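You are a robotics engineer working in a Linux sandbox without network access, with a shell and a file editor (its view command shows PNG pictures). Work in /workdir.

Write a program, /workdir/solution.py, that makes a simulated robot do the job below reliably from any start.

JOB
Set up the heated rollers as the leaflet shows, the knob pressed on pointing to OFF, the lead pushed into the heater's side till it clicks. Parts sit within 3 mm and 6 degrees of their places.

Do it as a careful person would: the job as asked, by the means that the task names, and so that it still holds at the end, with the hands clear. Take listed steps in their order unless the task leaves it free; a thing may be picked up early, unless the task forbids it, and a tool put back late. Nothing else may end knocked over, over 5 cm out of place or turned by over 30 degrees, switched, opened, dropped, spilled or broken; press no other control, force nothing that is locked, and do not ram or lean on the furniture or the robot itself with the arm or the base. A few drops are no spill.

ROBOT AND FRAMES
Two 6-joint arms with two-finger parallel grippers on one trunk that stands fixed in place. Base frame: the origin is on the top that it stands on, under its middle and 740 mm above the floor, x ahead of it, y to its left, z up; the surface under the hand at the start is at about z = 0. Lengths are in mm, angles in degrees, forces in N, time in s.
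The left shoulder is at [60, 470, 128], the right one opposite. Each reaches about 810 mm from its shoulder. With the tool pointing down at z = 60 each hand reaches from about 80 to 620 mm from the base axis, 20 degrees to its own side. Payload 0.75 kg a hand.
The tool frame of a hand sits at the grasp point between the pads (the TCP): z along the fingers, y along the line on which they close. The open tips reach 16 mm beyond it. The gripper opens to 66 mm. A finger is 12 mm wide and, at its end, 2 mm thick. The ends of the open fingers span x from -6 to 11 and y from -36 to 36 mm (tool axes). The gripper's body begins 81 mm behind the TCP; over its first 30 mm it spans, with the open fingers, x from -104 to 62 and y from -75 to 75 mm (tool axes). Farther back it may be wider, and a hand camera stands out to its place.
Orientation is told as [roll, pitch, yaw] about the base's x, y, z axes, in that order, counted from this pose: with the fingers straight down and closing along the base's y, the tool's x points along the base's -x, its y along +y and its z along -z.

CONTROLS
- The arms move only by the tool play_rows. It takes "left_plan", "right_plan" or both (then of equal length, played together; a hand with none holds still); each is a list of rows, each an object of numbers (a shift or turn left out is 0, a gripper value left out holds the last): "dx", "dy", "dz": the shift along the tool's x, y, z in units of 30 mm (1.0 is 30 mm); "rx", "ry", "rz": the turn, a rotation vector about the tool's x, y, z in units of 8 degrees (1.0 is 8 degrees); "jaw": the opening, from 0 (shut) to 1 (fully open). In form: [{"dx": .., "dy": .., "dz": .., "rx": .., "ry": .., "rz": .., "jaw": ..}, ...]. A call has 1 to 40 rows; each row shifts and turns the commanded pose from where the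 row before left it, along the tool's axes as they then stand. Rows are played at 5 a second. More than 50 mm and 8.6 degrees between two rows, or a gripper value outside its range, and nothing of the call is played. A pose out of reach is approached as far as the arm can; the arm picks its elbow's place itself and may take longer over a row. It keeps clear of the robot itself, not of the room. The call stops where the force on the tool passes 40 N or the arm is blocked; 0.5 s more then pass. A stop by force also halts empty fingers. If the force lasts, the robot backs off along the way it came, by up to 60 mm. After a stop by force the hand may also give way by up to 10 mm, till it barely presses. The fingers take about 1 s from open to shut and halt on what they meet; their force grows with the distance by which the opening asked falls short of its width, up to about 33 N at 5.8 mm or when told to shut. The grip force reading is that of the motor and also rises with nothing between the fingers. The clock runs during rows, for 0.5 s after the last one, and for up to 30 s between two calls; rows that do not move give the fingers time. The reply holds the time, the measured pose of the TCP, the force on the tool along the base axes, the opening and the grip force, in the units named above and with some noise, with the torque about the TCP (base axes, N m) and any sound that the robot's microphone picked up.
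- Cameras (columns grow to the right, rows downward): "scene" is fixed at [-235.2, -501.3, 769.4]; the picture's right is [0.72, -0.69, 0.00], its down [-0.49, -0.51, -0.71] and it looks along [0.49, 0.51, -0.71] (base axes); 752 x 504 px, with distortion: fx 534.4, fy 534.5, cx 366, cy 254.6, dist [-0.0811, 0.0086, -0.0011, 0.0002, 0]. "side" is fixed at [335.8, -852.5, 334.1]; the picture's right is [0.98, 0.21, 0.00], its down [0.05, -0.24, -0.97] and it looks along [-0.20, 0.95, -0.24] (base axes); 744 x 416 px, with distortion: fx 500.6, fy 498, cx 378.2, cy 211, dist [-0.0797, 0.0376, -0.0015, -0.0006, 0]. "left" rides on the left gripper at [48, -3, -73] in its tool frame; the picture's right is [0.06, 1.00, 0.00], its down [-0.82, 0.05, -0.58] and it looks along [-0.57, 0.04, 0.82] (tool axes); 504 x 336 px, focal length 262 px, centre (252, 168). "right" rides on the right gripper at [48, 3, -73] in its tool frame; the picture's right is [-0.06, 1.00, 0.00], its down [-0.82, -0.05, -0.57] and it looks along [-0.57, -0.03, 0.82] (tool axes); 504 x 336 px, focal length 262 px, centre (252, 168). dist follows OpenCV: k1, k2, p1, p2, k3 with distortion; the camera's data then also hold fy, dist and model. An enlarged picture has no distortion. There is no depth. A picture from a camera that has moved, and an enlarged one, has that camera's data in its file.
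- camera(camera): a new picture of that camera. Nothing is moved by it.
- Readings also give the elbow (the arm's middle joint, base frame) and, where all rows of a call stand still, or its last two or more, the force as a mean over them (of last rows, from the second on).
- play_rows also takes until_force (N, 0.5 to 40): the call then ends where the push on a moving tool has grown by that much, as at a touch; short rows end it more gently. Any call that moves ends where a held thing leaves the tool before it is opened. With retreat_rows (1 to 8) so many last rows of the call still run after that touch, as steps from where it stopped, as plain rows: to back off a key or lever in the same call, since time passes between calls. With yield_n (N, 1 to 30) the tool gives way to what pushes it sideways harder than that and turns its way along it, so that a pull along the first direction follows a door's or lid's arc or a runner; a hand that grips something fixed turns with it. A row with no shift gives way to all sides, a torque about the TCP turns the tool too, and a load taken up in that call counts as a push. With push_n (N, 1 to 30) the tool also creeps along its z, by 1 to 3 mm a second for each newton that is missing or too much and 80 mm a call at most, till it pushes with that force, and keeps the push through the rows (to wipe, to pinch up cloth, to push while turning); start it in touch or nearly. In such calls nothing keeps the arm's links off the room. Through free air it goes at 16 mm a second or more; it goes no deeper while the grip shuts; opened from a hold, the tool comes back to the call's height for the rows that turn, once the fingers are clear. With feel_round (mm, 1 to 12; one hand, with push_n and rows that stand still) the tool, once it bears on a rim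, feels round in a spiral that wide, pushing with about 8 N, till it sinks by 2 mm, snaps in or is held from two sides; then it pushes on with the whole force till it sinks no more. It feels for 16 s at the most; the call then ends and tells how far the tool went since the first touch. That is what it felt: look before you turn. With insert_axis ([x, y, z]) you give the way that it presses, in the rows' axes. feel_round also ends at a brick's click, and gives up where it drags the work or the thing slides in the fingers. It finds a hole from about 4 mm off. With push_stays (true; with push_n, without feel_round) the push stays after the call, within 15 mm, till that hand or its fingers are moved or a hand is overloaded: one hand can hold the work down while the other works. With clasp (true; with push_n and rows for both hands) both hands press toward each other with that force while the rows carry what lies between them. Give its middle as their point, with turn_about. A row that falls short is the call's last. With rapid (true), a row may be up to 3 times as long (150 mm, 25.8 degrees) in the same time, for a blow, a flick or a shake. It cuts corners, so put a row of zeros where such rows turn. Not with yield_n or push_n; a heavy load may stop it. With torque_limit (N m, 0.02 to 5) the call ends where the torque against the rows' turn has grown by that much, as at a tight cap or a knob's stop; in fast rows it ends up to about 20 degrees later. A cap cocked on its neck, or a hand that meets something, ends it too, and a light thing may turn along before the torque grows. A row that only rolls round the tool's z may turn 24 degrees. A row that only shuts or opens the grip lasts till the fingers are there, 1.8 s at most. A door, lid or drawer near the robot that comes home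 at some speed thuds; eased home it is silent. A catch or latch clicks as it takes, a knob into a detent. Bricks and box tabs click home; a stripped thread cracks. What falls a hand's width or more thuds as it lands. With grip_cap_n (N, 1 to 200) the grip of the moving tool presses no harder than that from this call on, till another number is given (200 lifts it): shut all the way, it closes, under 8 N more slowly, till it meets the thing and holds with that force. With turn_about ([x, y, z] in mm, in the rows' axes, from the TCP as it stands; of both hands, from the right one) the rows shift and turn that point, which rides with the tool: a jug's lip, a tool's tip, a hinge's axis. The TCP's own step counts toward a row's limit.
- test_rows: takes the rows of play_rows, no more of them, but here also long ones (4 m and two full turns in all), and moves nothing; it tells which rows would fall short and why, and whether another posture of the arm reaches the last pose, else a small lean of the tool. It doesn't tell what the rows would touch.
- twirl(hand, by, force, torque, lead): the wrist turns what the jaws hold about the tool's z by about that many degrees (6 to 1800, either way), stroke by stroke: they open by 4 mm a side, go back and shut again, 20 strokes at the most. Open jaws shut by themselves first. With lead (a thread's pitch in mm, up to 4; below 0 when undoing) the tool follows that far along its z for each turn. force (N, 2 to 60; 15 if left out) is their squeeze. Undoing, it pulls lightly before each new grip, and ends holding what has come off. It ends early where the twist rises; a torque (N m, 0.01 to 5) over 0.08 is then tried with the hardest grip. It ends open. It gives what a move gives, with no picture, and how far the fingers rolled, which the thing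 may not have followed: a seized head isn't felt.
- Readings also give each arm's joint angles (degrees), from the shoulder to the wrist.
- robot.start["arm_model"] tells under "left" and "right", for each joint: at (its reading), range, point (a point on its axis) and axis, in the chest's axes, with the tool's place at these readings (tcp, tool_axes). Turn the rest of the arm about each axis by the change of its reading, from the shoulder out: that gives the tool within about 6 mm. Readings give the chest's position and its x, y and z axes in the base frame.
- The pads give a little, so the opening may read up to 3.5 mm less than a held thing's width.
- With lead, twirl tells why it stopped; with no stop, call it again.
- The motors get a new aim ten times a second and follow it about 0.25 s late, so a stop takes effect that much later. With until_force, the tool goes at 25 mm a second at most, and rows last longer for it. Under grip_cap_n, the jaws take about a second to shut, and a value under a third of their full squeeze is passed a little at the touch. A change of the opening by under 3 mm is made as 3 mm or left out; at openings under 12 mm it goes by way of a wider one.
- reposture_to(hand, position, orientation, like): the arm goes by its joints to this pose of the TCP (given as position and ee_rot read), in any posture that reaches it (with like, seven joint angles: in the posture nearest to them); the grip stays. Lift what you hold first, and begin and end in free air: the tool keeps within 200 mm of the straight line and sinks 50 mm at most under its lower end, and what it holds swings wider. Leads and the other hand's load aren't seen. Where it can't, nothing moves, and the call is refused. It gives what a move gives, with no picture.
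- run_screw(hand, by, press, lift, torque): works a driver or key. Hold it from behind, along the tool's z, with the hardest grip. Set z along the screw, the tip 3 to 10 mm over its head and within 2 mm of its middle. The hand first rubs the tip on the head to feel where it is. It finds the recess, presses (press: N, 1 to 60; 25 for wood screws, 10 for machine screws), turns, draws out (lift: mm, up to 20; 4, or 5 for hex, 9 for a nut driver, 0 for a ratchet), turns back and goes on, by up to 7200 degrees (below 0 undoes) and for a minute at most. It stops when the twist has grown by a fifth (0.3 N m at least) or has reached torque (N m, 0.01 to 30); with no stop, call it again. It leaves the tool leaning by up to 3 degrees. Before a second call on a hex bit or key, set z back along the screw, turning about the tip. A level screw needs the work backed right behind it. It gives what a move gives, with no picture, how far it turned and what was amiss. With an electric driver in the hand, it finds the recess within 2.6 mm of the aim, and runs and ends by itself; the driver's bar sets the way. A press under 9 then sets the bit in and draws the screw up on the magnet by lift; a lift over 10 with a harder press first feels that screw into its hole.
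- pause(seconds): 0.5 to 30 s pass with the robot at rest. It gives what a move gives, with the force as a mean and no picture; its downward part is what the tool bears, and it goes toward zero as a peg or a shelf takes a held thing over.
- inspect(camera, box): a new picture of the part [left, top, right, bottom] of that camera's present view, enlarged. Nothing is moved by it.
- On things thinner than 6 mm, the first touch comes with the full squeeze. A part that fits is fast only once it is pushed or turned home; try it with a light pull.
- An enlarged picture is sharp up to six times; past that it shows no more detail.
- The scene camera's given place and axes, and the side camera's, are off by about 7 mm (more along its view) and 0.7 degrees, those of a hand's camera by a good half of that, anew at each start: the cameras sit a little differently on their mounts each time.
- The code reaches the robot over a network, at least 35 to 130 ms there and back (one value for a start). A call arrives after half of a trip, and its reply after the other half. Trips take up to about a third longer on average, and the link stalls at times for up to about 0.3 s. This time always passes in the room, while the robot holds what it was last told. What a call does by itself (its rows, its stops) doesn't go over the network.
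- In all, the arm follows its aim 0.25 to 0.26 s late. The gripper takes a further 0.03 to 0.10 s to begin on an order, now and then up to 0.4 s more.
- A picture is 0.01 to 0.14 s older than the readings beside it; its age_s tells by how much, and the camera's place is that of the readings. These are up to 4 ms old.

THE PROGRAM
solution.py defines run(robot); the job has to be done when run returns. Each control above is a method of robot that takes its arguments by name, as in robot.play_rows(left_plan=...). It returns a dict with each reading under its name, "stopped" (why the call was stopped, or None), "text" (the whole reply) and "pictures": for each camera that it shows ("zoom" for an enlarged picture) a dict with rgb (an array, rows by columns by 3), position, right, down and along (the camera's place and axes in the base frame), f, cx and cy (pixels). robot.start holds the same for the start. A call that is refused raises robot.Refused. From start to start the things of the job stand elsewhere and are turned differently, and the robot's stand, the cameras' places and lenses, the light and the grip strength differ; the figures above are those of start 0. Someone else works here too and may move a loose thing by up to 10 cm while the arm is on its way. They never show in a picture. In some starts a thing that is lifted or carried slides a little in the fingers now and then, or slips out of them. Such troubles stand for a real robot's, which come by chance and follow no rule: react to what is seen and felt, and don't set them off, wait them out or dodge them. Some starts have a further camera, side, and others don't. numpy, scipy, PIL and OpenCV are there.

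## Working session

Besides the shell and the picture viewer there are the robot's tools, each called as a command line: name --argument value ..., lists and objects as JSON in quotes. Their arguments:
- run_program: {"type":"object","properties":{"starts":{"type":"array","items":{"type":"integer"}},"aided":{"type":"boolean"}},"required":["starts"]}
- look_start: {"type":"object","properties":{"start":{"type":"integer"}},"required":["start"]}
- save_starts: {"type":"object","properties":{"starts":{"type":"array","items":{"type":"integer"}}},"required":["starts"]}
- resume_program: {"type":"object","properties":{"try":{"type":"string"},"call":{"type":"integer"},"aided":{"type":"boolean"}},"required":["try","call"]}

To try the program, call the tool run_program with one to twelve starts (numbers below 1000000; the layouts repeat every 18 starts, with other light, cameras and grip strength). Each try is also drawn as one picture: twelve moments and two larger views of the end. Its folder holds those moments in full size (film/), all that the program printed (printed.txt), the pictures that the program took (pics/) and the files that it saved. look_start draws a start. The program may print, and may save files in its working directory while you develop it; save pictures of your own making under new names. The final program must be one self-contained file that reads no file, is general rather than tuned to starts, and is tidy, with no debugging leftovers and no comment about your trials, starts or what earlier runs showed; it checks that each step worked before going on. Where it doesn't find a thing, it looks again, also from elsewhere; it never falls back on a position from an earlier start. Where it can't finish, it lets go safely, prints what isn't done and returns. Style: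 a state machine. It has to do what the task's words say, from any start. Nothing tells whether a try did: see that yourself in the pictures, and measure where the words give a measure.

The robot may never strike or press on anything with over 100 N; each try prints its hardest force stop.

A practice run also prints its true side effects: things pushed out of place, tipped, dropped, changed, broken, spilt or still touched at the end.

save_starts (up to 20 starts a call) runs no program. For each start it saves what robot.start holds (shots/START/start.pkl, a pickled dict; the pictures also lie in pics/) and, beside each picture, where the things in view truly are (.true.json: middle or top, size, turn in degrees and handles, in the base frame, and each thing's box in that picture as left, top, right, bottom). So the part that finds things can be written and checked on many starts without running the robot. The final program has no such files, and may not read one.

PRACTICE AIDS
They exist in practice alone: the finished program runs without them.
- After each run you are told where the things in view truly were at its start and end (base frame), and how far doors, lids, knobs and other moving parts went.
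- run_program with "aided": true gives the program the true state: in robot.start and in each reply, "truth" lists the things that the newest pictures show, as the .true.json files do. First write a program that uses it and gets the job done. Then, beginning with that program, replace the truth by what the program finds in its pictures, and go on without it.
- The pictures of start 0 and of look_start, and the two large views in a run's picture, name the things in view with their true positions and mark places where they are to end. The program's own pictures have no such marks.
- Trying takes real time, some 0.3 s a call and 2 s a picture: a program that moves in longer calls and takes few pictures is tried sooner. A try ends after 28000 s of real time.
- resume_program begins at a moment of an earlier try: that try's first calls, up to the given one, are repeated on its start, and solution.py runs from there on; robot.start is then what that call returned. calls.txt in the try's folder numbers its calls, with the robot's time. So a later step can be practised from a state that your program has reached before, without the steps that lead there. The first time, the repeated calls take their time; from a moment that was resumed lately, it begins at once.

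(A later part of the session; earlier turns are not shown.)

```bash
cd /workdir && cat src/a_base.py src/b_shapes.py src/c_view.py
```

```text
"""Sets up the heated roller set in the leaflet's order: pin cup, large, medium and small
rollers, knob, cover, lead.

The heater's known shape is the measuring rule: both arms are calibrated on it, and every part
is measured with the hand's camera before it is gripped, while it is held and after it is let
go. Poses are 4 x 4 matrices in the frame in which the heater is first found. Lengths are in
mm, angles in radians.
"""
from collections import namedtuple
from dataclasses import dataclass
from itertools import permutations

import cv2
import numpy as np
from scipy.spatial.transform import Rotation

DEG = np.pi / 180
AHEAD, LEFT, UP = np.eye(3)


# ---------------------------------------------------------------- poses, singly or in arrays

def rot(vector):
    vector = np.array(vector, float)
    return Rotation.from_rotvec(vector.reshape(-1, 3)).as_matrix().reshape(vector.shape + (3,))


def pose(position=(0, 0, 0), axes=np.eye(3)):
    result = np.zeros(np.broadcast_shapes(np.shape(position)[:-1], np.shape(axes)[:-2]) + (4, 4))
    result[..., :3, :3], result[..., :3, 3], result[..., 3, 3] = axes, position, 1
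    return result


def turn(axis, angle):
    return pose(axes=rot(np.multiply.outer(angle, axis)))


def flat(x, y, z=0.0, yaw=0.0):
    return pose((x, y, z)) @ turn(UP, yaw)


def twist(vector):
    return pose(vector[..., :3], rot(vector[..., 3:]))


def untwist(frame):
    angles = Rotation.from_matrix(frame[..., :3, :3].reshape(-1, 3, 3)).as_rotvec()
    return np.concatenate([frame[..., :3, 3], angles.reshape(frame.shape[:-2] + (3,))], -1)


def inverse(frame):
    return np.linalg.inv(frame)


def apply(frame, points):
    return np.asarray(points, float) @ frame[..., :3, :3].swapaxes(-1, -2) + frame[..., None, :3, 3]


def shifted(frame, by):
    return pose(by) @ frame


def at_height(frame, z):
    return shifted(frame, np.multiply.outer(z - frame[..., 2, 3], UP))


def standing(frame, z=0.0):
    return flat(*frame[:2, 3], z, yaw_of(frame))


def yaw_of(frame):
    return np.arctan2(frame[..., 1, 0], frame[..., 0, 0])


def lean_of(frame):
    return np.arccos(np.clip(frame[..., 2, 2], -1, 1))


def wrap(angle, period=2 * np.pi):
    return (angle + period / 2) % period - period / 2


def length(vector):
    return np.linalg.norm(vector, axis=-1)


def leeway(mm, degrees):
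    """How far a pose may be off, along and about its three axes."""
    return np.maximum(np.r_[np.ones(3) * mm, np.ones(3) * degrees * DEG], 1e-5)


def pointing(yaw, tilt):
    """A tool with its fingers down and closing level, the tips leaning toward the heading yaw."""
    return turn(UP, yaw) @ turn(LEFT, np.pi - tilt)


# ---------------------------------------------------------------- shapes of the things

PINK, PURPLE, TEAL, YELLOW, MAUVE, TINT, DARK, LIGHT, ANY_COLOUR = range(9)

# A convex shape, as its corner points, whose inside stands out in one colour channel. A model is
# a list of shapes, each hiding those after it. Shapes of one channel merge into one outline, and
# a shape without a channel only hides.
Shape = namedtuple("Shape", "points channel")


def lathe(profile, centre=(0, 0), sides=48):
    angle = np.arange(sides) * 2 * np.pi / sides
    return np.concatenate([np.c_[centre[0] + r * np.cos(angle), centre[1] + r * np.sin(angle),
                                 np.full(sides, z)] for r, z in profile])


def block(low, high, rounding=0.0):
    low, high = np.array(low, float) + rounding, np.array(high, float) - rounding
    corners = np.array(list(np.ndindex(2, 2, 2)))
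    bulge = rounding * corners[1:] / length(corners[1:])[:, None]
    return np.unique(np.concatenate([np.where(c, high, low) + (2 * c - 1) * bulge for c in corners]), axis=0)


# The heater's frame: origin under its middle, x toward the large posts.
BODY_HALF, BODY_TOP, TRAY_TOP, POST_TOP = (130, 102), 44, 52, 92
TRAY = (28, 0)
SPINDLE = (-107, -50)
INLET = (-94.7, -102, 24)
BARE_CORNER = (-106, 80, BODY_TOP)
POSTS = {PINK: [(86, 58), (86, 0), (86, -58)], PURPLE: [(28, 58), (28, -58)],
         TEAL: [(-30, 58), (-30, 0), (-30, -58)]}
DISC_RADIUS = {PINK: 22.2, PURPLE: 18.6, TEAL: 15.6}
POST_RADIUS = {PINK: 11.2, PURPLE: 8.7, TEAL: 6.2}


def heater_model():
    posts = [(colour, POST_RADIUS[colour], place) for colour in POSTS for place in POSTS[colour]]
    tray = [(TRAY[0] + sx * a, sy * b, z) for sx in (-1, 1) for sy in (-1, 1)
            for z, half in ((50.7, 89.7), (BODY_TOP, 89.2)) for a, b in ((half, 83), (83, half))]
    return ([Shape(lathe([(r - 3.05, POST_TOP)], place, 24), LIGHT) for _, r, place in posts]
            + [Shape(lathe([(r + 1.5, TRAY_TOP), (r + 1.5, POST_TOP)], place, 12), None) for _, r, place in posts]
            + [Shape(lathe([(25, TRAY_TOP), (25, 66)], TRAY, 12), None)]
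            + [Shape(lathe([(DISC_RADIUS[colour], TRAY_TOP + 0.2)], place), colour) for colour, _, place in posts]
            + [Shape(np.array(tray), DARK)])


HEATER = heater_model()
BODY = block((-130, -102, 0), (130, 102, BODY_TOP))


@dataclass(eq=False)
class Kind:
    """A sort of part. Its frame lies under its middle, x along the knob's line or the lead's nose."""

    name: str
    colour: int
    radius: float
    height: float
    width: float
    grip_height: float
    period: float  # the turn after which it looks the same; 0 if it is round
    spot: tuple  # from above, at this height, a disc of this radius differs from this ring
    model: list


def roller(name, colour, r):
    return Kind(name, colour, r, 62, 2 * r, 45, 0, (62, 3, 6, r - 2), [
        Shape(lathe([(4, 62)], sides=24), LIGHT),
        Shape(lathe([(r, 56.7), (r, 60.7), (r - 1.3, 62)]), colour),
        Shape(lathe([(r - 1, 4), (r - 1, 56.7)]), colour),
        Shape(lathe([(r, 0), (r, 4)]), colour)])


LARGE = roller("large roller", PINK, 19)
MEDIUM = roller("medium roller", PURPLE, 15.4)
SMALL = roller("small roller", TEAL, 12.4)
CUP = Kind("pin cup", YELLOW, 18, 50, 36, 35, 0, (50, 13, 15, 18), [
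    Shape(lathe([(15, 50)]), DARK),
    Shape(lathe([(18, 0), (18, 50)]), YELLOW)])
KNOB = Kind("knob", MAUVE, 15, 18, 30, 11, 2 * np.pi, (16, 13, 19, 24), [
    Shape(block((2, -1.6, 18.3), (13.6, 1.6, 18.3)), LIGHT),
    Shape(lathe([(14.8, 1), (14.8, 16.6), (13.4, 18)]), MAUVE)])
COVER = Kind("cover", MAUVE, 94, 106, 28, 93, np.pi / 2, (100, 11, 17, 22), [
    Shape(lathe([(13.8, 81), (13.8, 103.7), (11.7, 106)]), ANY_COLOUR),
    Shape(block((-94, -94, 0), (94, 94, 81.5), 3), TINT)])
LEAD = Kind("lead", DARK, 28, 16, 22, 10.5, 2 * np.pi, (12, 13, 26, 32), [
    Shape(block((-16.4, -10.7, 0), (17, 10.7, 16), 2.6), DARK),
    Shape(block((15, -7.25, 4.6), (29, 7.25, 11.4), 0.7), DARK),
    Shape(lathe([(3, -29), (3, -34)], (8, 0), 8)[:, ::-1], None),
    Shape(lathe([(3.85, -15), (3.85, -28.6)], (8, 0), 16)[:, ::-1], DARK)])
ROLLERS = [LARGE, MEDIUM, SMALL]
KINDS = [CUP, *ROLLERS, KNOB, COVER, LEAD]

# Where the parts end in the heater's frame, and from how far out they slide into these seats.
SEATS = {CUP: [flat(*TRAY, TRAY_TOP)], KNOB: [flat(*SPINDLE, BODY_TOP)], COVER: [flat(*TRAY, BODY_TOP)],
         LEAD: [flat(*np.subtract(INLET, (0, 17, 8)), np.pi / 2)],
         **{kind: [flat(*place, TRAY_TOP) for place in POSTS[kind.colour]] for kind in ROLLERS}}
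ENTRY = {CUP: 14 * UP, KNOB: 10 * UP, COVER: 8 * UP, LEAD: -12 * AHEAD, **{kind: 40 * UP for kind in ROLLERS}}

# The cover mirrors and shifts what is under it, so then the heater is told by its knob and inlet.
COVERED_HEATER = [Shape(apply(SEATS[KNOB][0], KNOB.model[1].points), MAUVE),
                  Shape(block((-130, -101, BODY_TOP), (130, 102, BODY_TOP)), None),
                  Shape(block((-8.3, 0, -4.8), (8.3, 0, 4.8)) + INLET, DARK)]


# ---------------------------------------------------------------- measuring in pictures

# support: the share of the visible outline that was found; seen: the visible share of it.
Fit = namedtuple("Fit", "frame information support seen count")


def channels(rgb):
    """Colour measures, scaled so that a step of 0.25 in any of them is a clear edge."""
    r, g, b = np.moveaxis(rgb, -1, 0)
    total = r + g + b + 30
    light, mauve = np.log(total), ((r + b) / 2 - g) / total
    return np.stack([4 * (r - g) / total, 5 * (b - g) / total, 4 * (g - r) / total,
                     4 * ((r + g) / 2 - b) / total, 12 * mauve - 0.3 * light,
                     25 * mauve - light, -light, 1.5 * np.log(rgb.min(-1) + 10)], -1)


class View:
    """A picture with its camera's pose and a mask of the pixels that are known to be hidden."""

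    def __init__(self, picture, frame, balance):
        self.image = cv2.GaussianBlur(picture["rgb"].astype(np.float32), (0, 0), 0.6) * balance
        self.focal = picture["f"]
        self.centre = np.array([picture["cx"], picture["cy"]]) - 0.5
        self.frame = frame
        self.hidden = np.ones(self.image.shape[:2], np.uint8)
        self.hidden[3:-3, 3:-3] = 0

    def project(self, points):
        local = apply(inverse(self.frame), points)
        return local[..., :2] / np.maximum(local[..., 2:], 8) * self.focal + self.centre

    def sample(self, pixels):
        return cv2.remap(self.image, pixels.astype(np.float32), None, cv2.INTER_LINEAR,
                         borderMode=cv2.BORDER_REPLICATE)

    def mask(self, bodies):
        """The hidden pixels if these convex bodies stand in the way as well."""
        hidden = self.hidden.copy()
        for points in bodies:
            paint(hidden, self.project(points))
        return hidden


def paint(mask, pixels):
    cv2.fillConvexPoly(mask, cv2.convexHull(np.round(pixels).astype(np.int32)), 1)


def is_clear(mask, pixels):
    index = np.clip(np.round(pixels).astype(int), 0, np.array(mask.shape[::-1]) - 1)
    return mask[index[..., 1], index[..., 0]] == 0


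def outline(view, model, frame, hidden):
    """Points on the model's visible edges, their outward normals in the picture, their channels,
    and the share of the edges that nothing but the model itself hides."""
    corners = [view.project(apply(frame, shape.points)) for shape in model]
    alike = {channel: np.zeros_like(hidden) for channel in {shape.channel for shape in model}}
    for shape, pixels in zip(model, corners):
        paint(alike[shape.channel], pixels)
    nearer, rows = np.zeros_like(hidden), []
    for shape, pixels in zip(model, corners):
        if shape.channel is not None:
            ring = cv2.convexHull(pixels.astype(np.float32), returnPoints=False).ravel()
            ring = np.r_[ring, ring[0]]
            sides = np.diff(pixels[ring], axis=0)
            along = np.r_[0, np.cumsum(length(sides))]
            count = int(np.clip(along[-1] / 3, 20, 400))
            place = np.interp((np.arange(count) + 0.5) / count * along[-1], along, np.arange(len(ring)))
            side = np.minimum(place.astype(int), len(sides) - 1)
            first, last = shape.points[ring[side]], shape.points[ring[side + 1]]
            points = first + (place - side)[:, None] * (last - first)
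            normals = sides[side, ::-1] * (1, -1) / (length(sides[side])[:, None] + 1e-9)
            on_edge = view.project(apply(frame, points))
            free = is_clear(nearer, on_edge) & is_clear(alike[shape.channel], on_edge + 2 * normals)
            rows.append(np.c_[points, normals, np.full(count, shape.channel)][free])
        paint(nearer, pixels)
    rows = np.concatenate(rows)
    free = is_clear(hidden, view.project(apply(frame, rows[:, :3])))
    return rows[free, :3], rows[free, 3:5], rows[free, 5].astype(int), free.sum() / max(len(free), 1)


def find_edges(view, pixels, normals, channel, reach):
    """The strongest fall of each channel along each normal, and whether it is a clear edge."""
    half = 4
    offsets = np.arange(-2 * reach - half, 2 * reach + half + 1) / 2
    colours = view.sample(pixels[:, None] + offsets[:, None] * normals[:, None])
    row = np.arange(len(pixels))
    likeness = -3 * length(np.log((colours + 10) / (colours[:, :1] + 10)))
    level = np.dstack([channels(colours), likeness])[row, :, channel]
    fall = (level[:, :-2 * half] - level[:, 2 * half:]
            + level[:, 2:2 - 2 * half] - level[:, 2 * half - 2:-2]) / 2
    best = np.argmax(fall * (1 - 0.4 * (offsets[half:-half] / reach) ** 2), 1)
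    across = colours[row[:, None], best[:, None] + np.arange(2 * half + 1)]
    across = across - across[:, -1:]
    inside = (across * across[:, :1]).sum(-1) / ((across[:, :1] ** 2).sum(-1) + 1e-6)
    shift = offsets[best] + (np.clip(inside, 0, 1).sum(1) - 0.5) / 2
    return pixels + shift[:, None] * normals, fall[row, best] > 0.2


def fit(view, model, frame, spread, reaches=(6, 4, 2, 2), pivot=None, screens=()):
    """Moves a model onto its edges in the view, by about spread along and about pivot's axes.

    A seventh value lets the whole outline swell or shrink a little, as gloss and shade make it.
    """
    pivot = frame if pivot is None else pivot
    rest, hidden = inverse(pivot) @ frame, view.mask(screens)
    change, prior = np.zeros(7), np.r_[spread, 0.3] ** -2.0
    nudges = np.r_[np.zeros((1, 6)), np.eye(6) * 1e-4]
    for reach in reaches:
        now = pivot @ twist(change[:6]) @ rest
        points, normals, channel, seen = outline(view, model, now, hidden)
        if len(points) < 8:
            return Fit(frame, np.zeros((6, 6)), 0.0, 0.0, 0)
        edges, clear = find_edges(view, view.project(apply(now, points)), normals, channel, reach)
        clear &= is_clear(hidden, edges)
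        for _ in range(4):
            trials = view.project(apply(pivot @ twist(change[:6] + nudges) @ rest, points))
            miss = ((trials - edges) * normals).sum(-1)
            slope, miss = np.r_[(miss[1:] - miss[0]) / 1e-4, np.ones((1, len(points)))], miss[0] + change[6]
            weighted = slope * clear / (1 + (miss / (0.4 * reach)) ** 2) ** 2
            information = weighted @ slope.T
            change -= np.linalg.solve(information + np.diag(prior), weighted @ miss + change * prior)
    found = clear & (abs(miss) < 1)
    swell = information[6, :6]
    return Fit(pivot @ twist(change[:6]) @ rest,
               information[:6, :6] - np.outer(swell, swell) / (information[6, 6] + prior[6]),
               found.mean(), seen, int(found.sum()))


def support_of(found):
    return found.support
```

```bash
cd /workdir && cat src/d_arm.py src/e_find.py
```

```text
# ---------------------------------------------------------------- the arm's geometry

UPPER_ARM, FOREARM, HAND = (59.55, 0, 300), 300, 199.75
JOINT_AXES = np.array([UP, LEFT, LEFT, UP, LEFT, UP])
JOINT_STEPS = pose([(0, 0, 0), (0, 0, 0), UPPER_ARM, (0, 0, 0), (0, 0, FOREARM), (0, 0, HAND)])
# Weights in N that hang on the joints: the link, the weight and its place on that link.
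WEIGHTS = [(1, 7.8, (30, 0, 150)), (2, 3.4, (0, 0, 100)), (3, 3.9, (0, 0, 250)),
           (4, 1.2, (0, 0, 45)), (5, 7.4, (-10, 0, -90))]
SOFTNESS = np.array([0.25, 0.145, 0.125, 0.35, 0.4, 0.5]) * DEG  # for each N m
OPEN = 66
PAD = np.array([3.5, 0, 9])  # the middle of the fingertips' pads in the tool's frame
TIP = np.array([8.9, 0, 15.5])  # their lowest corner when they lean


def links(joints):
    """The frame of each link from the shoulder; the last one is the tool's."""
    frames = [np.eye(4)]
    for index in range(6):
        frames.append(frames[-1] @ JOINT_STEPS[index] @ turn(JOINT_AXES[index], joints[..., index]))
    return frames[1:]


def forward(joints):
    return links(joints)[-1]


def backward(tool):
    """The joint angles, elbow up, for a tool pose from the shoulder; stretched if out of reach."""
    wrist = tool[..., :3, 3] - HAND * tool[..., :3, 2]
    upper, kink = length(UPPER_ARM), np.arctan2(UPPER_ARM[0], UPPER_ARM[2])
    span = np.clip(length(wrist), 50, upper + FOREARM - 1e-3)
    swing = np.arctan2(wrist[..., 1], wrist[..., 0])
    elbow = np.arccos((span ** 2 - upper ** 2 - FOREARM ** 2) / (2 * upper * FOREARM)) + kink
    shoulder = (np.arctan2(length(wrist[..., :2]), wrist[..., 2]) - kink
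                - np.arccos((upper ** 2 + span ** 2 - FOREARM ** 2) / (2 * upper * span)))
    hand = turn(LEFT, -shoulder - elbow) @ turn(UP, -swing) @ tool
    return np.stack([swing, shoulder, elbow, np.arctan2(hand[..., 1, 2], hand[..., 0, 2]),
                     lean_of(hand), np.arctan2(hand[..., 2, 1], -hand[..., 2, 0])], -1)


def gravity_torques(joints):
    frames, torques = links(joints), np.zeros(joints.shape)
    for link, weight, place in WEIGHTS:
        centre = apply(frames[link], [place])[..., 0, :]
        for index in range(1, min(link, 4) + 1):
            moment = np.cross(centre - frames[index][..., :3, 3], -weight * UP) / 1000
            torques[..., index] += (moment * (frames[index][..., :3, :3] @ JOINT_AXES[index])).sum(-1)
    return torques


def trailing(joints, way):
    """How far the soft joints stay behind their aim when they last moved the given way."""
    torques = gravity_torques(joints)
    friction = np.array([0.14, 0.05, 0.35, 0.1, 0.13, 0.12]) + abs(torques) * (0, 0.1, 0, 0, 0, 0)
    return way * friction * DEG - torques * SOFTNESS


def pressing(joints, force):
    """How far beyond their angles the joints must aim for the pads to press with this force."""
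    frames = np.array(links(joints))
    levers = apply(frames[-1], [PAD]) - frames[:, :3, 3]
    return SOFTNESS * np.einsum("ji,jik,jk->j", np.cross(levers, force) / 1000, frames[:, :3, :3], JOINT_AXES)


def fingers(gap):
    wedge = np.array([(-1, 0, 15.5), (8.9, 0, 15.5), (8.9, 1.9, 15.5),
                      (-20.8, 5.5, -40), (-20.8, 25.6, -40), (20.2, 25.6, -40)])
    return [(wedge + LEFT * gap / 2) * (1, side, 1) for side in (-1, 1)]


def finger_screens(gap):
    """What the fingers and their carriages hide from the hand's camera, with a margin."""
    margin = block([-0.7] * 3, [0.7] * 3)
    carriage = block((-27, 5.5 + gap / 2, -62), (24, 80 + gap / 2, -38))
    return ([(wedge[:, None] + margin).reshape(-1, 3) for wedge in fingers(gap)]
            + [carriage * (1, side, 1) for side in (-1, 1)])


class Calibration:
    """Where the tool truly is for given joint readings, learnt from pictures of the heater.

    Its values are the shoulder's place, the joints' offsets, their give under load, and a
    shift and turn of the tool.
    """

    SPREAD = np.r_[2000, 2000, 4, np.array([90, 2.5, 2.5, 2.5, 2.5, 2.5]) * DEG,
                   np.array([1e-3, 0.2, 0.4, 0.7, 0.7, 1e-3]) * DEG, leeway((1, 1, 3), 0.4)]

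    def __init__(self, shoulder):
        self.nominal = np.r_[shoulder, np.zeros(18)]
        self.values = self.nominal.copy()
        self.sightings = []

    def tool(self, joints, values=None):
        values = self.values if values is None else values
        true = joints + values[..., 3:9] + values[..., 9:15] * gravity_torques(joints)
        return shifted(forward(true) @ twist(values[..., 15:]), values[..., :3])

    def joints(self, tool):
        true = backward(turn(UP, -self.values[3]) @ shifted(tool, -self.values[:3])
                        @ inverse(twist(self.values[15:])))
        true[..., 1:] -= self.values[4:9]
        joints = true
        for _ in range(2):
            joints = true - self.values[9:15] * gravity_torques(joints)
        return joints

    def learn(self, joints, tool, information):
        """Adds a sighting of the tool and fits anew, trusting those most that are like this one."""
        self.sightings.append((joints, inverse(tool), np.linalg.inv(information + np.diag(leeway(200, 60) ** -2))))
        postures, undo, scatter = map(np.array, zip(*self.sightings))
        unlike = 1 + 4 * np.minimum(length((postures - joints) * (1, 1, 1, 1, 1, 0.5)), 1)
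        weights = np.linalg.inv(scatter + np.diag(leeway(0.15, 0.04) ** 2) * unlike[:, None, None] ** 2)
        nudges = np.r_[np.zeros((1, 21)), np.eye(21) * 1e-4][:, None]
        for _ in range(12):
            miss = untwist(undo @ self.tool(postures, self.values + nudges))
            slope, miss = (miss[1:] - miss[0]) / 1e-4, miss[0]
            odd = np.einsum("vi,vij,vj->v", miss, weights, miss)
            weighted = np.einsum("pvi,vij,v->pvj", slope, weights, 1 / (1 + odd / (30 + 3 * np.median(odd))))
            step = np.linalg.solve(
                np.einsum("pvi,qvi->pq", weighted, slope) + np.diag(self.SPREAD ** -2),
                np.einsum("pvi,vi->p", weighted, miss) + (self.values - self.nominal) / self.SPREAD ** 2)
            self.values -= step
            if abs(step).max() < 0.01:
                break


# ---------------------------------------------------------------- moving an arm

FINGERS_DOWN = np.diag([-1.0, 1, -1])
READ_JOINTS = [0, 1, 3, 4, 5, 6]


class Setback(Exception):
    """A step did not work out; the job looks again and retries."""


class Arm:
    """One arm with its camera. It aims beyond each wanted pose by what the joints will trail."""

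    def __init__(self, robot, name):
        self.robot, self.name = robot, name
        self.side = 1 if name == "left" else -1
        self.signs = np.array([-self.side, 1, 1, -self.side, 1, -self.side])
        self.shoulder = np.add(robot.start["chest position"], robot.start["arm_model"][name]["point"][1])
        self.calibration = Calibration(self.shoulder)
        self.aim = None
        self.way, self.bias = np.zeros(6), np.zeros(6)
        self.balance = np.ones(3, np.float32)
        self.clicked = False
        self.shunned = []  # tool poses at which a grip has failed
        self.read(robot.start)
        picture = robot.start["pictures"][name]
        axes = Rotation.from_matrix(np.c_[picture["right"], picture["down"], picture["along"]]).as_matrix()
        self.mount = inverse(forward(self.joints)) @ pose(picture["position"] - self.shoulder, axes)

    def read(self, reply):
        axes = Rotation.from_euler("xyz", reply[self.name + "_ee_rot"], degrees=True).as_matrix()
        self.joints = backward(pose(reply[self.name + "_position"] - self.shoulder, axes @ FINGERS_DOWN))
        self.gap, self.force = reply[self.name + "_finger_gap"], length(reply[self.name + "_wrist_force"])

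    @property
    def tool(self):
        return self.calibration.tool(self.joints)

    def picture(self):
        return self.robot.camera(camera=self.name)["pictures"][self.name]

    def view(self, picture=None, joints=None):
        tool = self.tool if joints is None else self.calibration.tool(joints)
        view = View(picture or self.picture(), tool @ self.mount, self.balance)
        view.hidden = view.mask(apply(tool, points) for points in finger_screens(self.gap))
        return view

    def adjust_camera(self, pictures):
        """Measures the camera's colour cast, and how it sits from the outline of the open fingers."""
        colours = np.concatenate([picture["rgb"][:100:4, ::4].reshape(-1, 3) for picture in pictures]) + 1.0
        colours = colours[colours.max(1) < 250]
        self.balance = np.median(colours.mean(1)[:, None] / colours, 0).clip(0.85, 1.18).astype(np.float32)
        model, fits = [Shape(wedge, DARK) for wedge in fingers(self.gap)], []
        for picture in pictures:
            view = View(picture, self.mount, self.balance)
            view.hidden[270:] = view.hidden[:, :70] = view.hidden[:, -70:] = 1
            for start in (np.array(list(np.ndindex(3, 3, 3))) - 1) * (4, 4, 8):
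                guess = self.mount @ pose(start) @ inverse(self.mount)
                fits.append(fit(view, model, guess, leeway(5, 0.3), (16, 10, 6, 4, 2, 2), self.mount))
        best = max(fits, key=support_of)
        if best.support > 0.6:
            self.mount = inverse(best.frame) @ self.mount

    def learn(self, joints, view, found, heater):
        """Improves the calibration with a fit, about the camera, of the heater at a known pose."""
        axes, place = self.mount[:3, :3].T, self.mount[:3, 3]
        to_camera = np.block([[axes, axes @ np.cross(place, np.eye(3))], [np.zeros((3, 3)), axes]])
        self.calibration.learn(joints, heater @ inverse(found.frame) @ view.frame @ inverse(self.mount),
                               to_camera.T @ found.information @ to_camera)
        view.frame = self.calibration.tool(joints) @ self.mount

    def anchor(self):
        """Sets the aim to a known pose, so that later rows can be reckoned from it."""
        self.way[:] = self.bias[:] = 0
        joints = self.joints + trailing(self.joints, self.way)
        self.aim = forward(joints)
        angles = Rotation.from_matrix(self.aim[:3, :3] @ FINGERS_DOWN).as_euler("xyz", degrees=True)
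        try:
            self.read(self.robot.reposture_to(
                hand=self.name, position=(self.aim[:3, 3] + self.shoulder).tolist(),
                orientation=angles.tolist(), like=np.insert(joints * self.signs / DEG, 2, 0).tolist()))
        except self.robot.Refused:
            pass

    def play(self, rows, **options):
        for first in range(0, len(rows), 40):
            reply = self.robot.play_rows(**{self.name + "_plan": rows[first:first + 40]}, **options)
            self.read(reply)
            self.clicked |= "click" in reply["text"] or "snap" in reply["text"]
            if reply["stopped"] or "out of reach" in reply["text"]:
                self.way[:] = self.bias[:] = 0
                self.aim = forward(self.joints + trailing(self.joints, self.way))
                raise Setback(f"the {self.name} arm fell short: {reply['stopped'] or 'out of reach'}")

    def follow(self, path, free=True, force=np.zeros(3)):
        """Plays a row for each set of joint angles. In free air, what is missed corrects the aim."""
        rows, last = [], self.joints
        force = force @ rot(UP * self.calibration.values[3])
        for joints in path:
            moving = abs(joints - last) > 0.04 * DEG
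            self.way = np.where(moving, np.sign(joints - last), self.way)
            last = np.where(moving, joints, last)
            aim = forward(joints + trailing(joints, self.way) + self.bias + pressing(joints, force))
            step = untwist(inverse(self.aim) @ aim)
            count = int(max(length(step[:3]) / 48, length(step[3:]) / (8.4 * DEG))) + 1
            for share in np.arange(count) / count:
                row = np.r_[step[:3] @ rot(step[3:] * share) / 30, step[3:] / (8 * DEG)] / count
                rows.append(dict(zip(("dx", "dy", "dz", "rx", "ry", "rz"), row.tolist())))
            self.aim = aim
        self.play(rows + [{"dx": 0.0}])
        if free:
            self.bias = np.clip(self.bias + 0.45 * (path[-1] - self.joints), -1.5 * DEG, 1.5 * DEG)

    def jaws(self, gap, **options):
        self.play([{"jaw": float(np.clip(gap / OPEN, 0, 1))}], **options)

    def line(self, start, end, pace):
        """Joint angles along a straight way, about pace mm a row and easing in and out."""
        shift = end[:3, 3] - start[:3, 3]
        angles = untwist(inverse(start) @ end)[3:]
        shares = eased(max(length(shift), 200 * length(angles)) / pace)[:, None]
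        return self.calibration.joints(pose(start[:3, 3] + shares * shift, start[:3, :3] @ rot(shares * angles)))

    def move(self, target, pace=15, free=True):
        self.follow(self.line(self.tool, target, pace), free)

    def travel(self, target, height, pace=28):
        """Rises to the height, swings round at no less than that and comes down to the target."""
        start = self.tool
        above, over = (at_height(frame, max(height, frame[2, 3])) for frame in (start, target))
        first, last = self.calibration.joints(np.array([above, over]))
        swing = self.calibration.tool(np.linspace(first, last, 21))
        steps = untwist(inverse(swing[:-1]) @ swing[1:])
        shares = eased(20 * max(length(steps[:, :3]).max(), 260 * length(steps[:, 3:]).max()) / pace)
        swing = at_height(self.calibration.tool(first + shares[:, None] * (last - first)),
                          above[2, 3] + shares * (over[2, 3] - above[2, 3]))
        self.follow(np.r_[self.line(start, above, 0.7 * pace), self.calibration.joints(swing),
                          self.line(over, target, 0.6 * pace)])

    def settle(self, target, point, tolerance):
        """Corrects in small steps till a point on the tool is within the tolerance, or it touches."""
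        for _ in range(5):
            miss = (apply(target, [point]) - apply(self.tool, [point]))[0]
            if length(miss / tolerance) < 1 or self.force > 22:
                break
            self.move(target, 3)

    def posture(self, swing, radius, height, yaw, tilt):
        """A tool pose told from the shoulder, in degrees toward the middle of the table."""
        nominal = (turn(UP, -self.side * swing * DEG) @ pose((radius, 0, height - self.shoulder[2]))
                   @ pointing(-self.side * yaw * DEG, tilt * DEG))
        return self.calibration.tool(backward(nominal))


def eased(rows):
    """Shares of a way for at least so many rows, the first and last ones shorter."""
    time = np.linspace(0, 1, int(rows) + 2)[1:]
    return time - 0.5 * np.sin(2 * np.pi * time) / (2 * np.pi)


# ---------------------------------------------------------------- finding things in a view

ON_TABLE = leeway((10, 10, 0.5), (0.3, 0.3, 20))
# Ways in which a part may have slid between the pads, along and about the tool's axes.
SLIDES = np.array([(x, 0, z, 0, pitch * DEG, 0) for x in (-4, 0, 4) for z in (-3, 2, 7) for pitch in (-12, 0, 12)])


def ground(view, height, step, extent=480):
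    """The view as seen from above on a level plane: its points, channels and visible cells."""
    ticks = np.arange(-extent, extent, step)
    points = np.stack(np.meshgrid(ticks + view.frame[0, 3], ticks + view.frame[1, 3], height), -1)[:, :, 0]
    pixels = view.project(points)
    return points, channels(view.sample(pixels)), is_clear(view.hidden, pixels)


def has_colour(levels, colour):
    pink, purple, teal, yellow = np.moveaxis(levels[..., :4], -1, 0)
    if colour == PINK:
        return (pink > 0.35) & (pink > purple) & (purple > 0)
    if colour == PURPLE:
        return (purple > 0.45) & (purple > pink) & (pink > 0)
    if colour == TEAL:
        return (teal > 0.3) & (abs(purple) < 0.4)
    return (yellow > 0.6) & (pink < 0.65)


def ring_mean(image, inner, outer):
    """The mean of the image over a ring round each cell; the radii are in cells."""
    ticks = np.arange(-int(outer), int(outer) + 1)
    radius = np.hypot(*np.meshgrid(ticks, ticks))
    kernel = ((radius >= inner) & (radius <= outer)).astype(np.float32)
    return cv2.filter2D(image.astype(np.float32), -1, kernel / kernel.sum())


def find_heater(view, screens=()):
    """The heater's pose as fitted in a view whose own pose is only roughly known, or None."""
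    step, half = 4, 24
    points, levels, clear = ground(view, TRAY_TOP, step)
    discs = np.dstack([ring_mean(has_colour(levels, colour) & clear, 0, DISC_RADIUS[colour] / step)
                       for colour in POSTS])
    guesses = []
    for yaw in np.arange(0, 360, 6) * DEG:
        pattern = np.zeros((2 * half + 1, 2 * half + 1, 3), np.float32)
        for colour, places in POSTS.items():
            cells = np.round(np.subtract(places, TRAY) @ rot(UP * yaw)[:2, :2].T / step).astype(int) + half
            pattern[cells[:, 1], cells[:, 0], colour] = 1
        _, score, _, (column, row) = cv2.minMaxLoc(cv2.matchTemplate(discs, pattern, cv2.TM_CCORR))
        guesses.append((score, flat(*points[row + half, column + half, :2], 0, yaw) @ inverse(flat(*TRAY))))
    guesses.sort(key=lambda guess: -guess[0])
    for score, frame in guesses[:3]:
        if score > 2:
            found = fit(view, HEATER, frame, leeway(30, 6), (8, 6, 4, 3, 2, 2), view.frame, screens)
            if found.support > 0.65 and found.count > 160:
                return found
    return None


def spots(view, kind, floor=0.0):
    """Places where a part of this kind may stand, the likeliest first."""
    step = 2
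    height, disc, inner, outer = kind.spot
    points, levels, clear = ground(view, floor + height, step, 400)

    def within(image):
        return ring_mean(image, 0, disc / step)

    def around(image):
        return ring_mean(image, inner / step, outer / step)

    if kind is LEAD:
        grey = (abs(levels[..., :4]).max(-1) < 0.2) & clear
        score = (within(levels[..., DARK]) - around(levels[..., DARK])) * (within(grey) > 0.9)
    elif kind is CUP:
        score = (within(levels[..., DARK]) - around(levels[..., DARK])) * (around(has_colour(levels, YELLOW)) > 0.6)
    elif kind.colour == MAUVE:
        mauve = np.clip(np.minimum(levels[..., PINK], levels[..., PURPLE]), 0, 0.2) * clear
        mauve *= levels[..., :2].max(-1) < 0.65
        score = 5 * (within(mauve) - around(mauve))
    else:
        coloured = has_colour(levels, kind.colour) & clear
        score = (around(coloured) - within(coloured)) * (around(coloured) > 0.6)
    peaks = (score > 0.25) & (score == cv2.dilate(score, np.ones((15, 15))))
    return points[peaks][np.argsort(-score[peaks])[:5], :2]


def fit_standing(view, kind, place, floor=0.0):
    """The best fit of an upright part near a place, whichever way it is turned."""
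    yaws = np.arange(0, kind.period or 0.01, (8 if kind is COVER else 20) * DEG)
    rough = [fit(view, kind.model, flat(*place, floor, yaw), ON_TABLE, (8 if kind is COVER else 5, 3, 2)) for yaw in yaws]
    best = max(rough, key=support_of).frame
    return fit(view, kind.model, flat(*best[:2, 3], floor, yaw_of(best)), ON_TABLE, (3, 2, 2))


def fit_held(view, kind, tool, held):
    """The fit of a gripped part: where it was in the fingers, unless it has clearly slid."""
    pad, rest = tool @ pose(PAD), pose(-PAD) @ held
    still = fit(view, kind.model, pad @ rest, leeway(0.35, 0.2), (4, 2, 2), pad)
    if still.support > 0.8:
        return still
    slid = max((fit(view, kind.model, pad @ slide @ rest, leeway((2, 0.5, 2), (1, 4, 1)), (8, 5, 3, 2, 2), pad)
                for slide in twist(SLIDES)), key=support_of)
    return slid if slid.support - still.support > max(0.2, (1 - still.support) / 2) else still


def squeezed(kind, held):
    """A part's pose in the tool's frame once the pads have centred it and turned it to lie flat."""
    across = held[1, :3] * ((0, 1, 0) if kind is LEAD else (1, 1, 0))
    turned = pose(PAD, rot(np.cross(held[:3, :3] @ across / length(across), LEFT))) @ pose(-PAD) @ held
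    return shifted(turned, -turned[1, 3] * LEFT)


def is_seated(view, kind, goal, screens):
    """Whether a part's uppermost shape is seen where its seat puts it."""
    found = fit(view, kind.model[:1], goal, leeway((3, 3, 0.3), (0, 0, 5)), (3, 2, 2), None, screens)
    miss = inverse(goal) @ found.frame
    return found.support > 0.42 and length(miss[:3, 3]) < 2.6 and (kind is not KNOB or abs(yaw_of(miss)) < 5.5 * DEG)


def is_convincing(kind, found):
    if kind is COVER:
        return found.support > 0.55 and found.seen > 0.25 and found.count > 50
    return found.support > 0.72 and found.seen > 0.6 and found.count > 20
```

```bash
cd /workdir && cat src/f_plan.py src/g_table.py
```

```text
# ---------------------------------------------------------------- choosing arm and grip

YAWS = np.arange(0, 360, 15) * DEG
TILTS = np.array([0, 8, 15, 22, 28, 34, 40]) * DEG
PICK_PLAY, RELEASE_PLAY = 16, 7  # by how much the jaws are wider than the part
RELAY_COST = 9

# An upright prism with rounded corners; its side toward -x leans back by slope.
Obstacle = namedtuple("Obstacle", "frame half radius top slope", defaults=[0.0])
# grip is the tool's pose in the part's frame, goal the part's pose when it is let go.
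Move = namedtuple("Move", "cost arm grip goal")


@dataclass(eq=False)
class Part:
    kind: Kind
    frame: np.ndarray
    seat: int = None
    held: np.ndarray = None  # its pose in the tool's frame while it is gripped
    stand: np.ndarray = None  # where it last stood on the table
    fast: bool = False  # whether it has clicked home
    failures: int = 0  # how often it did not get into its seat

    def obstacle(self):
        top = self.body()[:, 2].max()
        if self.kind is COVER:
            return Obstacle(self.frame, (COVER.radius,) * 2, 0, top - 20)
        return Obstacle(self.frame, (0, 0), self.kind.radius, top)

    def body(self, margin=0.0):
        """The corners of its convex hull, grown by the margin."""
        points = np.concatenate([shape.points for shape in self.kind.model])
        outward = points - UP * self.kind.height / 2
        return apply(self.frame, points + margin * outward / abs(outward).max(0))


def hand_points(gap):
    """Points on the fingers, the gripper's body, its cameras and the wrist."""
    finger = [(3.5 + share * (6 + 0.36 * back), side * (gap / 2 + outer * (2 + 0.43 * back)), 16 - back)
              for back in (0, 9, 18, 27, 40, 55) for share in (-1, 0, 1) for side in (-1, 1) for outer in (0, 1)]
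    rail = [(x, y, -79) for x in (-27, 27) for y in np.linspace(-75, 75, 7)]
    cameras = [(x, y, z) for x, z in ((45, -72), (65, -72), (65, -92), (-60, -92), (-86, -92), (-112, -92))
               for y in (-18, 0, 18)]
    return np.r_[finger, rail, cameras, lathe([(38, -130), (35, -200)], sides=8)]


def clearance(points, obstacles):
    """The least distance of each set of points from the obstacles."""
    least = np.inf
    for frame, half, radius, top, slope in obstacles:
        local = apply(inverse(standing(frame)), points)
        local[..., 0] -= slope * local[..., 2]
        beside = length(np.maximum(abs(local[..., :2]) - half, 0)) - radius
        least = np.minimum(least, np.maximum(beside, local[..., 2] - top).min(-1))
    return least


def strain(joints):
    """A cost that grows toward the joints' limits and the stretched arm."""
    degrees = joints / DEG
    room = np.minimum(degrees - (-135, -80, 21, -110, 14, -168), (135, 66, 165, 110, 121, 168) - degrees)
    cost = ((np.maximum(22 - room, 0) / 11) ** 2).sum(-1) + abs(degrees[..., 5]) / 150 + abs(degrees[..., 3]) / 60
    return np.where(room.min(-1) > 0, cost, np.inf)


def pose_cost(arm, tools, gap, lifted, obstacles):
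    """The cost of working at these tool poses and of coming down to them from a height."""
    cost = np.maximum(strain(arm.calibration.joints(tools)),
                      strain(arm.calibration.joints(at_height(tools, lifted))))
    for shunned in arm.shunned:
        cost += 4 * (length(untwist(inverse(shunned) @ tools) / leeway(15, 5)) < 1)
    usable = np.isfinite(cost)
    room = clearance(apply(tools[usable], hand_points(gap)), obstacles)
    cost[usable] += np.where(room > 0.5, (np.maximum(14 - room, 0) / 5) ** 2 + np.maximum(4 - room, 0) * 5, np.inf)
    return cost


def grips(kind):
    """Tool poses in a part's frame by yaw and tilt, and what each costs in itself."""
    tools = pose(UP * kind.grip_height) @ pointing(YAWS[:, None], TILTS) @ pose(-PAD)
    degrees = np.broadcast_to(TILTS / DEG, tools.shape[:2])
    if kind is LEAD:
        return tools, np.where(YAWS[:, None] == 0, ((degrees - 34) / 10) ** 2, np.inf)
    return tools, (degrees / 20) ** 2 + np.maximum(degrees - 28, 0) / 3


def carry_height(kind, grip, ceiling):
    """The tool's height with the part above all things; the lead stays low, as it trails a cord."""
    return grip[..., 2, 3] + (BODY_TOP + 12 if kind is LEAD else ceiling + 13)


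def best_move(arm, kind, start, goal, obstacles, ceiling):
    """The cheapest way for this arm to take a part from one pose to another in one grip."""
    tools, cost = grips(kind)
    lifted = carry_height(kind, tools, ceiling)
    pick = cost + pose_cost(arm, start @ tools, kind.width + PICK_PLAY, lifted, obstacles)
    place = pose_cost(arm, goal @ tools, kind.width + RELEASE_PLAY, lifted, obstacles)
    turned = YAWS - YAWS[:, None]
    same = abs(wrap(turned, kind.period or YAWS[1])) < 1e-6
    total = np.where(same[..., None], pick[:, None] + place, np.inf)
    first, second, tilt = np.unravel_index(np.argmin(total), total.shape)
    return Move(total.min(), arm, tools[first, tilt], goal @ turn(UP, turned[first, second]))


def best_relay(arms, kind, start, goal, obstacles, ceiling, places):
    """The first of two moves by way of a free place, with the cost of both."""
    best = Move(np.inf, None, None, None)
    for place in places:
        for yaw in np.arange(0, kind.period or 0.01, np.pi / 3):
            stop = flat(*place, 0, yaw)
            first, second = (min((best_move(arm, kind, a, b, obstacles, ceiling) for arm in arms), key=cost_of)
                             for a, b in ((start, stop), (stop, goal)))
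            best = min(best, first._replace(cost=first.cost + second.cost + RELAY_COST), key=cost_of)
    return best


def cost_of(move):
    return move.cost


# ---------------------------------------------------------------- what is on the table

class Table:
    """What is known of the heater and the parts, kept up to date from the hands' pictures."""

    def __init__(self, arms):
        self.arms = arms
        self.heater = np.eye(4)
        self.leaflet_ends = [-260, 380]  # the span behind the heater that the leaflet may take
        self.parts = []
        self.overviews = []

    def loose(self, kind):
        return [part for part in self.parts if part.kind is kind and part.seat is None]

    def open_seats(self, kind):
        taken = [part.seat for part in self.parts if part.kind is kind]
        return [seat for seat in range(len(SEATS[kind])) if seat not in taken]

    def missing(self):
        return [kind for kind in KINDS if len(self.loose(kind)) < len(self.open_seats(kind))]

    def forget(self, part):
        self.parts = [other for other in self.parts if other is not part]

    def move_heater(self, frame):
        frame = standing(frame)
        for part in self.parts:
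            if part.seat is not None:
                part.frame = frame @ inverse(self.heater) @ part.frame
        self.heater = frame

    # ---- room to move in

    def base(self):
        """The robot's base frame, from where its shoulders were found."""
        left, right = (arm.calibration.values[:2] for arm in self.arms)
        middle = (self.arms[0].shoulder + self.arms[1].shoulder) / 2
        return flat(*(left + right) / 2, 0, np.arctan2(*(right - left) * (1, -1))) @ flat(*-middle[:2])

    def fixtures(self):
        """The heater, the leaning leaflet behind it, the robot's mast and its arms' feet."""
        right, left = self.leaflet_ends
        return [Obstacle(self.heater, BODY_HALF, 0, BODY_TOP - 8),
                Obstacle(self.heater @ flat(*TRAY), (90, 90), 0, TRAY_TOP),
                Obstacle(self.heater @ flat(365, (left + right) / 2), (200, (left - right) / 2), 0, 275, 0.62),
                Obstacle(self.base(), (0, 0), 48, 130),
                Obstacle(self.base() @ flat(-10, 0), (0, 0), 38, 900),
                *(Obstacle(flat(*arm.calibration.values[:2]), (0, 0), 102, 180) for arm in self.arms)]

    def obstacles(self, without):
        """All that the hand must keep off, but for one part and the posts that may take it."""
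        posts = [Obstacle(self.heater @ flat(*place), (0, 0), POST_RADIUS[colour], POST_TOP)
                 for colour in POSTS for place in POSTS[colour]]
        return self.fixtures() + posts + [part.obstacle() for part in self.parts if part is not without]

    def ceiling(self):
        """The height of the tallest thing that is not in a hand."""
        return max([COVER.height] + [part.body()[:, 2].max() for part in self.parts if part.held is None])

    def free_places(self, part):
        """A few bare places on the table between the arms, the roomiest first."""
        grid = np.stack(np.meshgrid(np.arange(120, 400, 15), np.arange(-130, 131, 15), 0), -1).reshape(-1, 3)
        places = apply(self.base(), grid)
        room = clearance(places[:, None] - 99 * UP, self.obstacles(part)) - part.kind.radius
        patches = places[:, None] + lathe([(r, 0) for r in (7, 15, 24)], sides=40)
        bare = np.zeros(len(places), bool)
        for view in self.overviews:
            pixels = view.project(patches)
            light = channels(view.sample(pixels))[..., LIGHT]
            bare |= (is_clear(view.hidden, pixels).all(1) & (np.ptp(light, axis=1) < 0.4)
                     & (length(places - view.frame[:3, 3]) < 500))
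        reach = np.max([length(places - arm.calibration.values[:3]) for arm in self.arms], 0)
        merit = np.where(bare & (room > 15), np.minimum(room, 50) - np.maximum(reach - 560, 0) / 3, -np.inf)
        chosen = []
        while len(chosen) < 4 and np.isfinite(merit.max()):
            chosen.append(places[np.argmax(merit), :2])
            merit[length(places[:, :2] - chosen[-1]) < 50] = -np.inf
        return chosen

    # ---- learning from views

    def screens(self, view, target=None):
        """The bodies that may hide the target, a part or else the heater, in this view."""
        if target is None:
            return [part.body(1.2) for part in self.parts
                    if not (part.kind is COVER and part.held is not None or part.kind is KNOB and part.seat == 0)]
        bodies = [part.body(1.2) for part in self.parts if part.kind is not COVER
                  and length((part.frame - view.frame)[:2, 3]) < length((target.frame - view.frame)[:2, 3])]
        if clearance(np.linspace(target.frame[:3, 3], view.frame[:3, 3], 60), self.fixtures()[:1]) < 0:
            bodies.append(apply(self.heater, BODY))
        return bodies

    def sight_heater(self, arm, view):
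        """Corrects the arm's calibration and the view's pose, or the heater's if that has moved."""
        model, screens = HEATER if self.open_seats(COVER) else COVERED_HEATER, self.screens(view)
        found = fit(view, model, self.heater, leeway(4, 0.8), (8, 5, 3, 2, 2), view.frame, screens)
        if found.support > 0.6 and found.count > 30:
            arm.learn(arm.joints, view, found, self.heater)
            if found.support > 0.8 and found.seen > 0.25 and length((view.frame - self.heater)[:3, 3]) < 380:
                slid = fit(view, model, self.heater, leeway((0.5, 0.5, 0), (0, 0, 0.15)), (5, 3, 2), None, screens)
                if length(untwist(inverse(self.heater) @ slid.frame) * (1, 1, 0, 0, 0, 100)) > 1.2:
                    self.move_heater(slid.frame)
        elif found.support < 0.4 and found.seen > 0.3:
            moved = find_heater(view, screens)
            if moved:
                self.move_heater(moved.frame)

    def sight_parts(self, view):
        """Follows the loose parts nearby and drops those that are gone; returns those it saw."""
        confirmed = []
        for part in [part for part in self.parts if part.seat is None]:
            if length((part.frame - view.frame)[:3, 3]) < 400:
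                screens = self.screens(view, part)
                found = fit(view, part.kind.model, part.frame, ON_TABLE, (10, 6, 3, 2, 2), None, screens)
                if found.support > 0.52 and found.seen > (0.25 if part.kind is COVER else 0.5):
                    part.frame = standing(found.frame, part.frame[2, 3])
                    confirmed.append(part)
                elif found.support < 0.3 and found.seen > 0.8:
                    self.forget(part)
        self.discover([view])
        return confirmed

    def discover(self, views):
        """Adds the missing parts that these views show, the best seen ones first."""
        sightings = []
        for view in views:
            for kind in self.missing():
                for place in spots(view, kind):
                    if self.may_hold(kind, place):
                        found = fit_standing(view, kind, place)
                        if is_convincing(kind, found):
                            sightings.append((found.support ** 3 * found.count, Part(kind, standing(found.frame))))
        for _, part in sorted(sightings, key=lambda sighting: -sighting[0]):
            if part.kind in self.missing() and self.may_hold(part.kind, part.frame[:2, 3]):
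                self.parts.append(part)
                self.narrow_leaflet(part)

    def may_hold(self, kind, place):
        """Whether a place is in front of the robot, off the heater and off known parts of the kind."""
        x, y, _ = apply(inverse(self.base()), [(*place, 0)])[0]
        taken = self.fixtures()[:1] + [part.obstacle() for part in self.parts if part.kind is kind]
        return -60 < x < 660 and abs(y) < 560 and clearance(np.array([(*place, -99)]), taken) > 8

    def narrow_leaflet(self, part):
        """The leaflet cannot be where a part stands."""
        x, y, _ = (inverse(self.heater) @ part.frame)[:3, 3]
        if x + part.kind.radius > 175 and abs(y) > 150:
            end = np.sign(y) * (abs(y) - part.kind.radius - 20)
            self.leaflet_ends[int(y > 0)] = min(end, self.leaflet_ends[int(y > 0)], key=abs)
```

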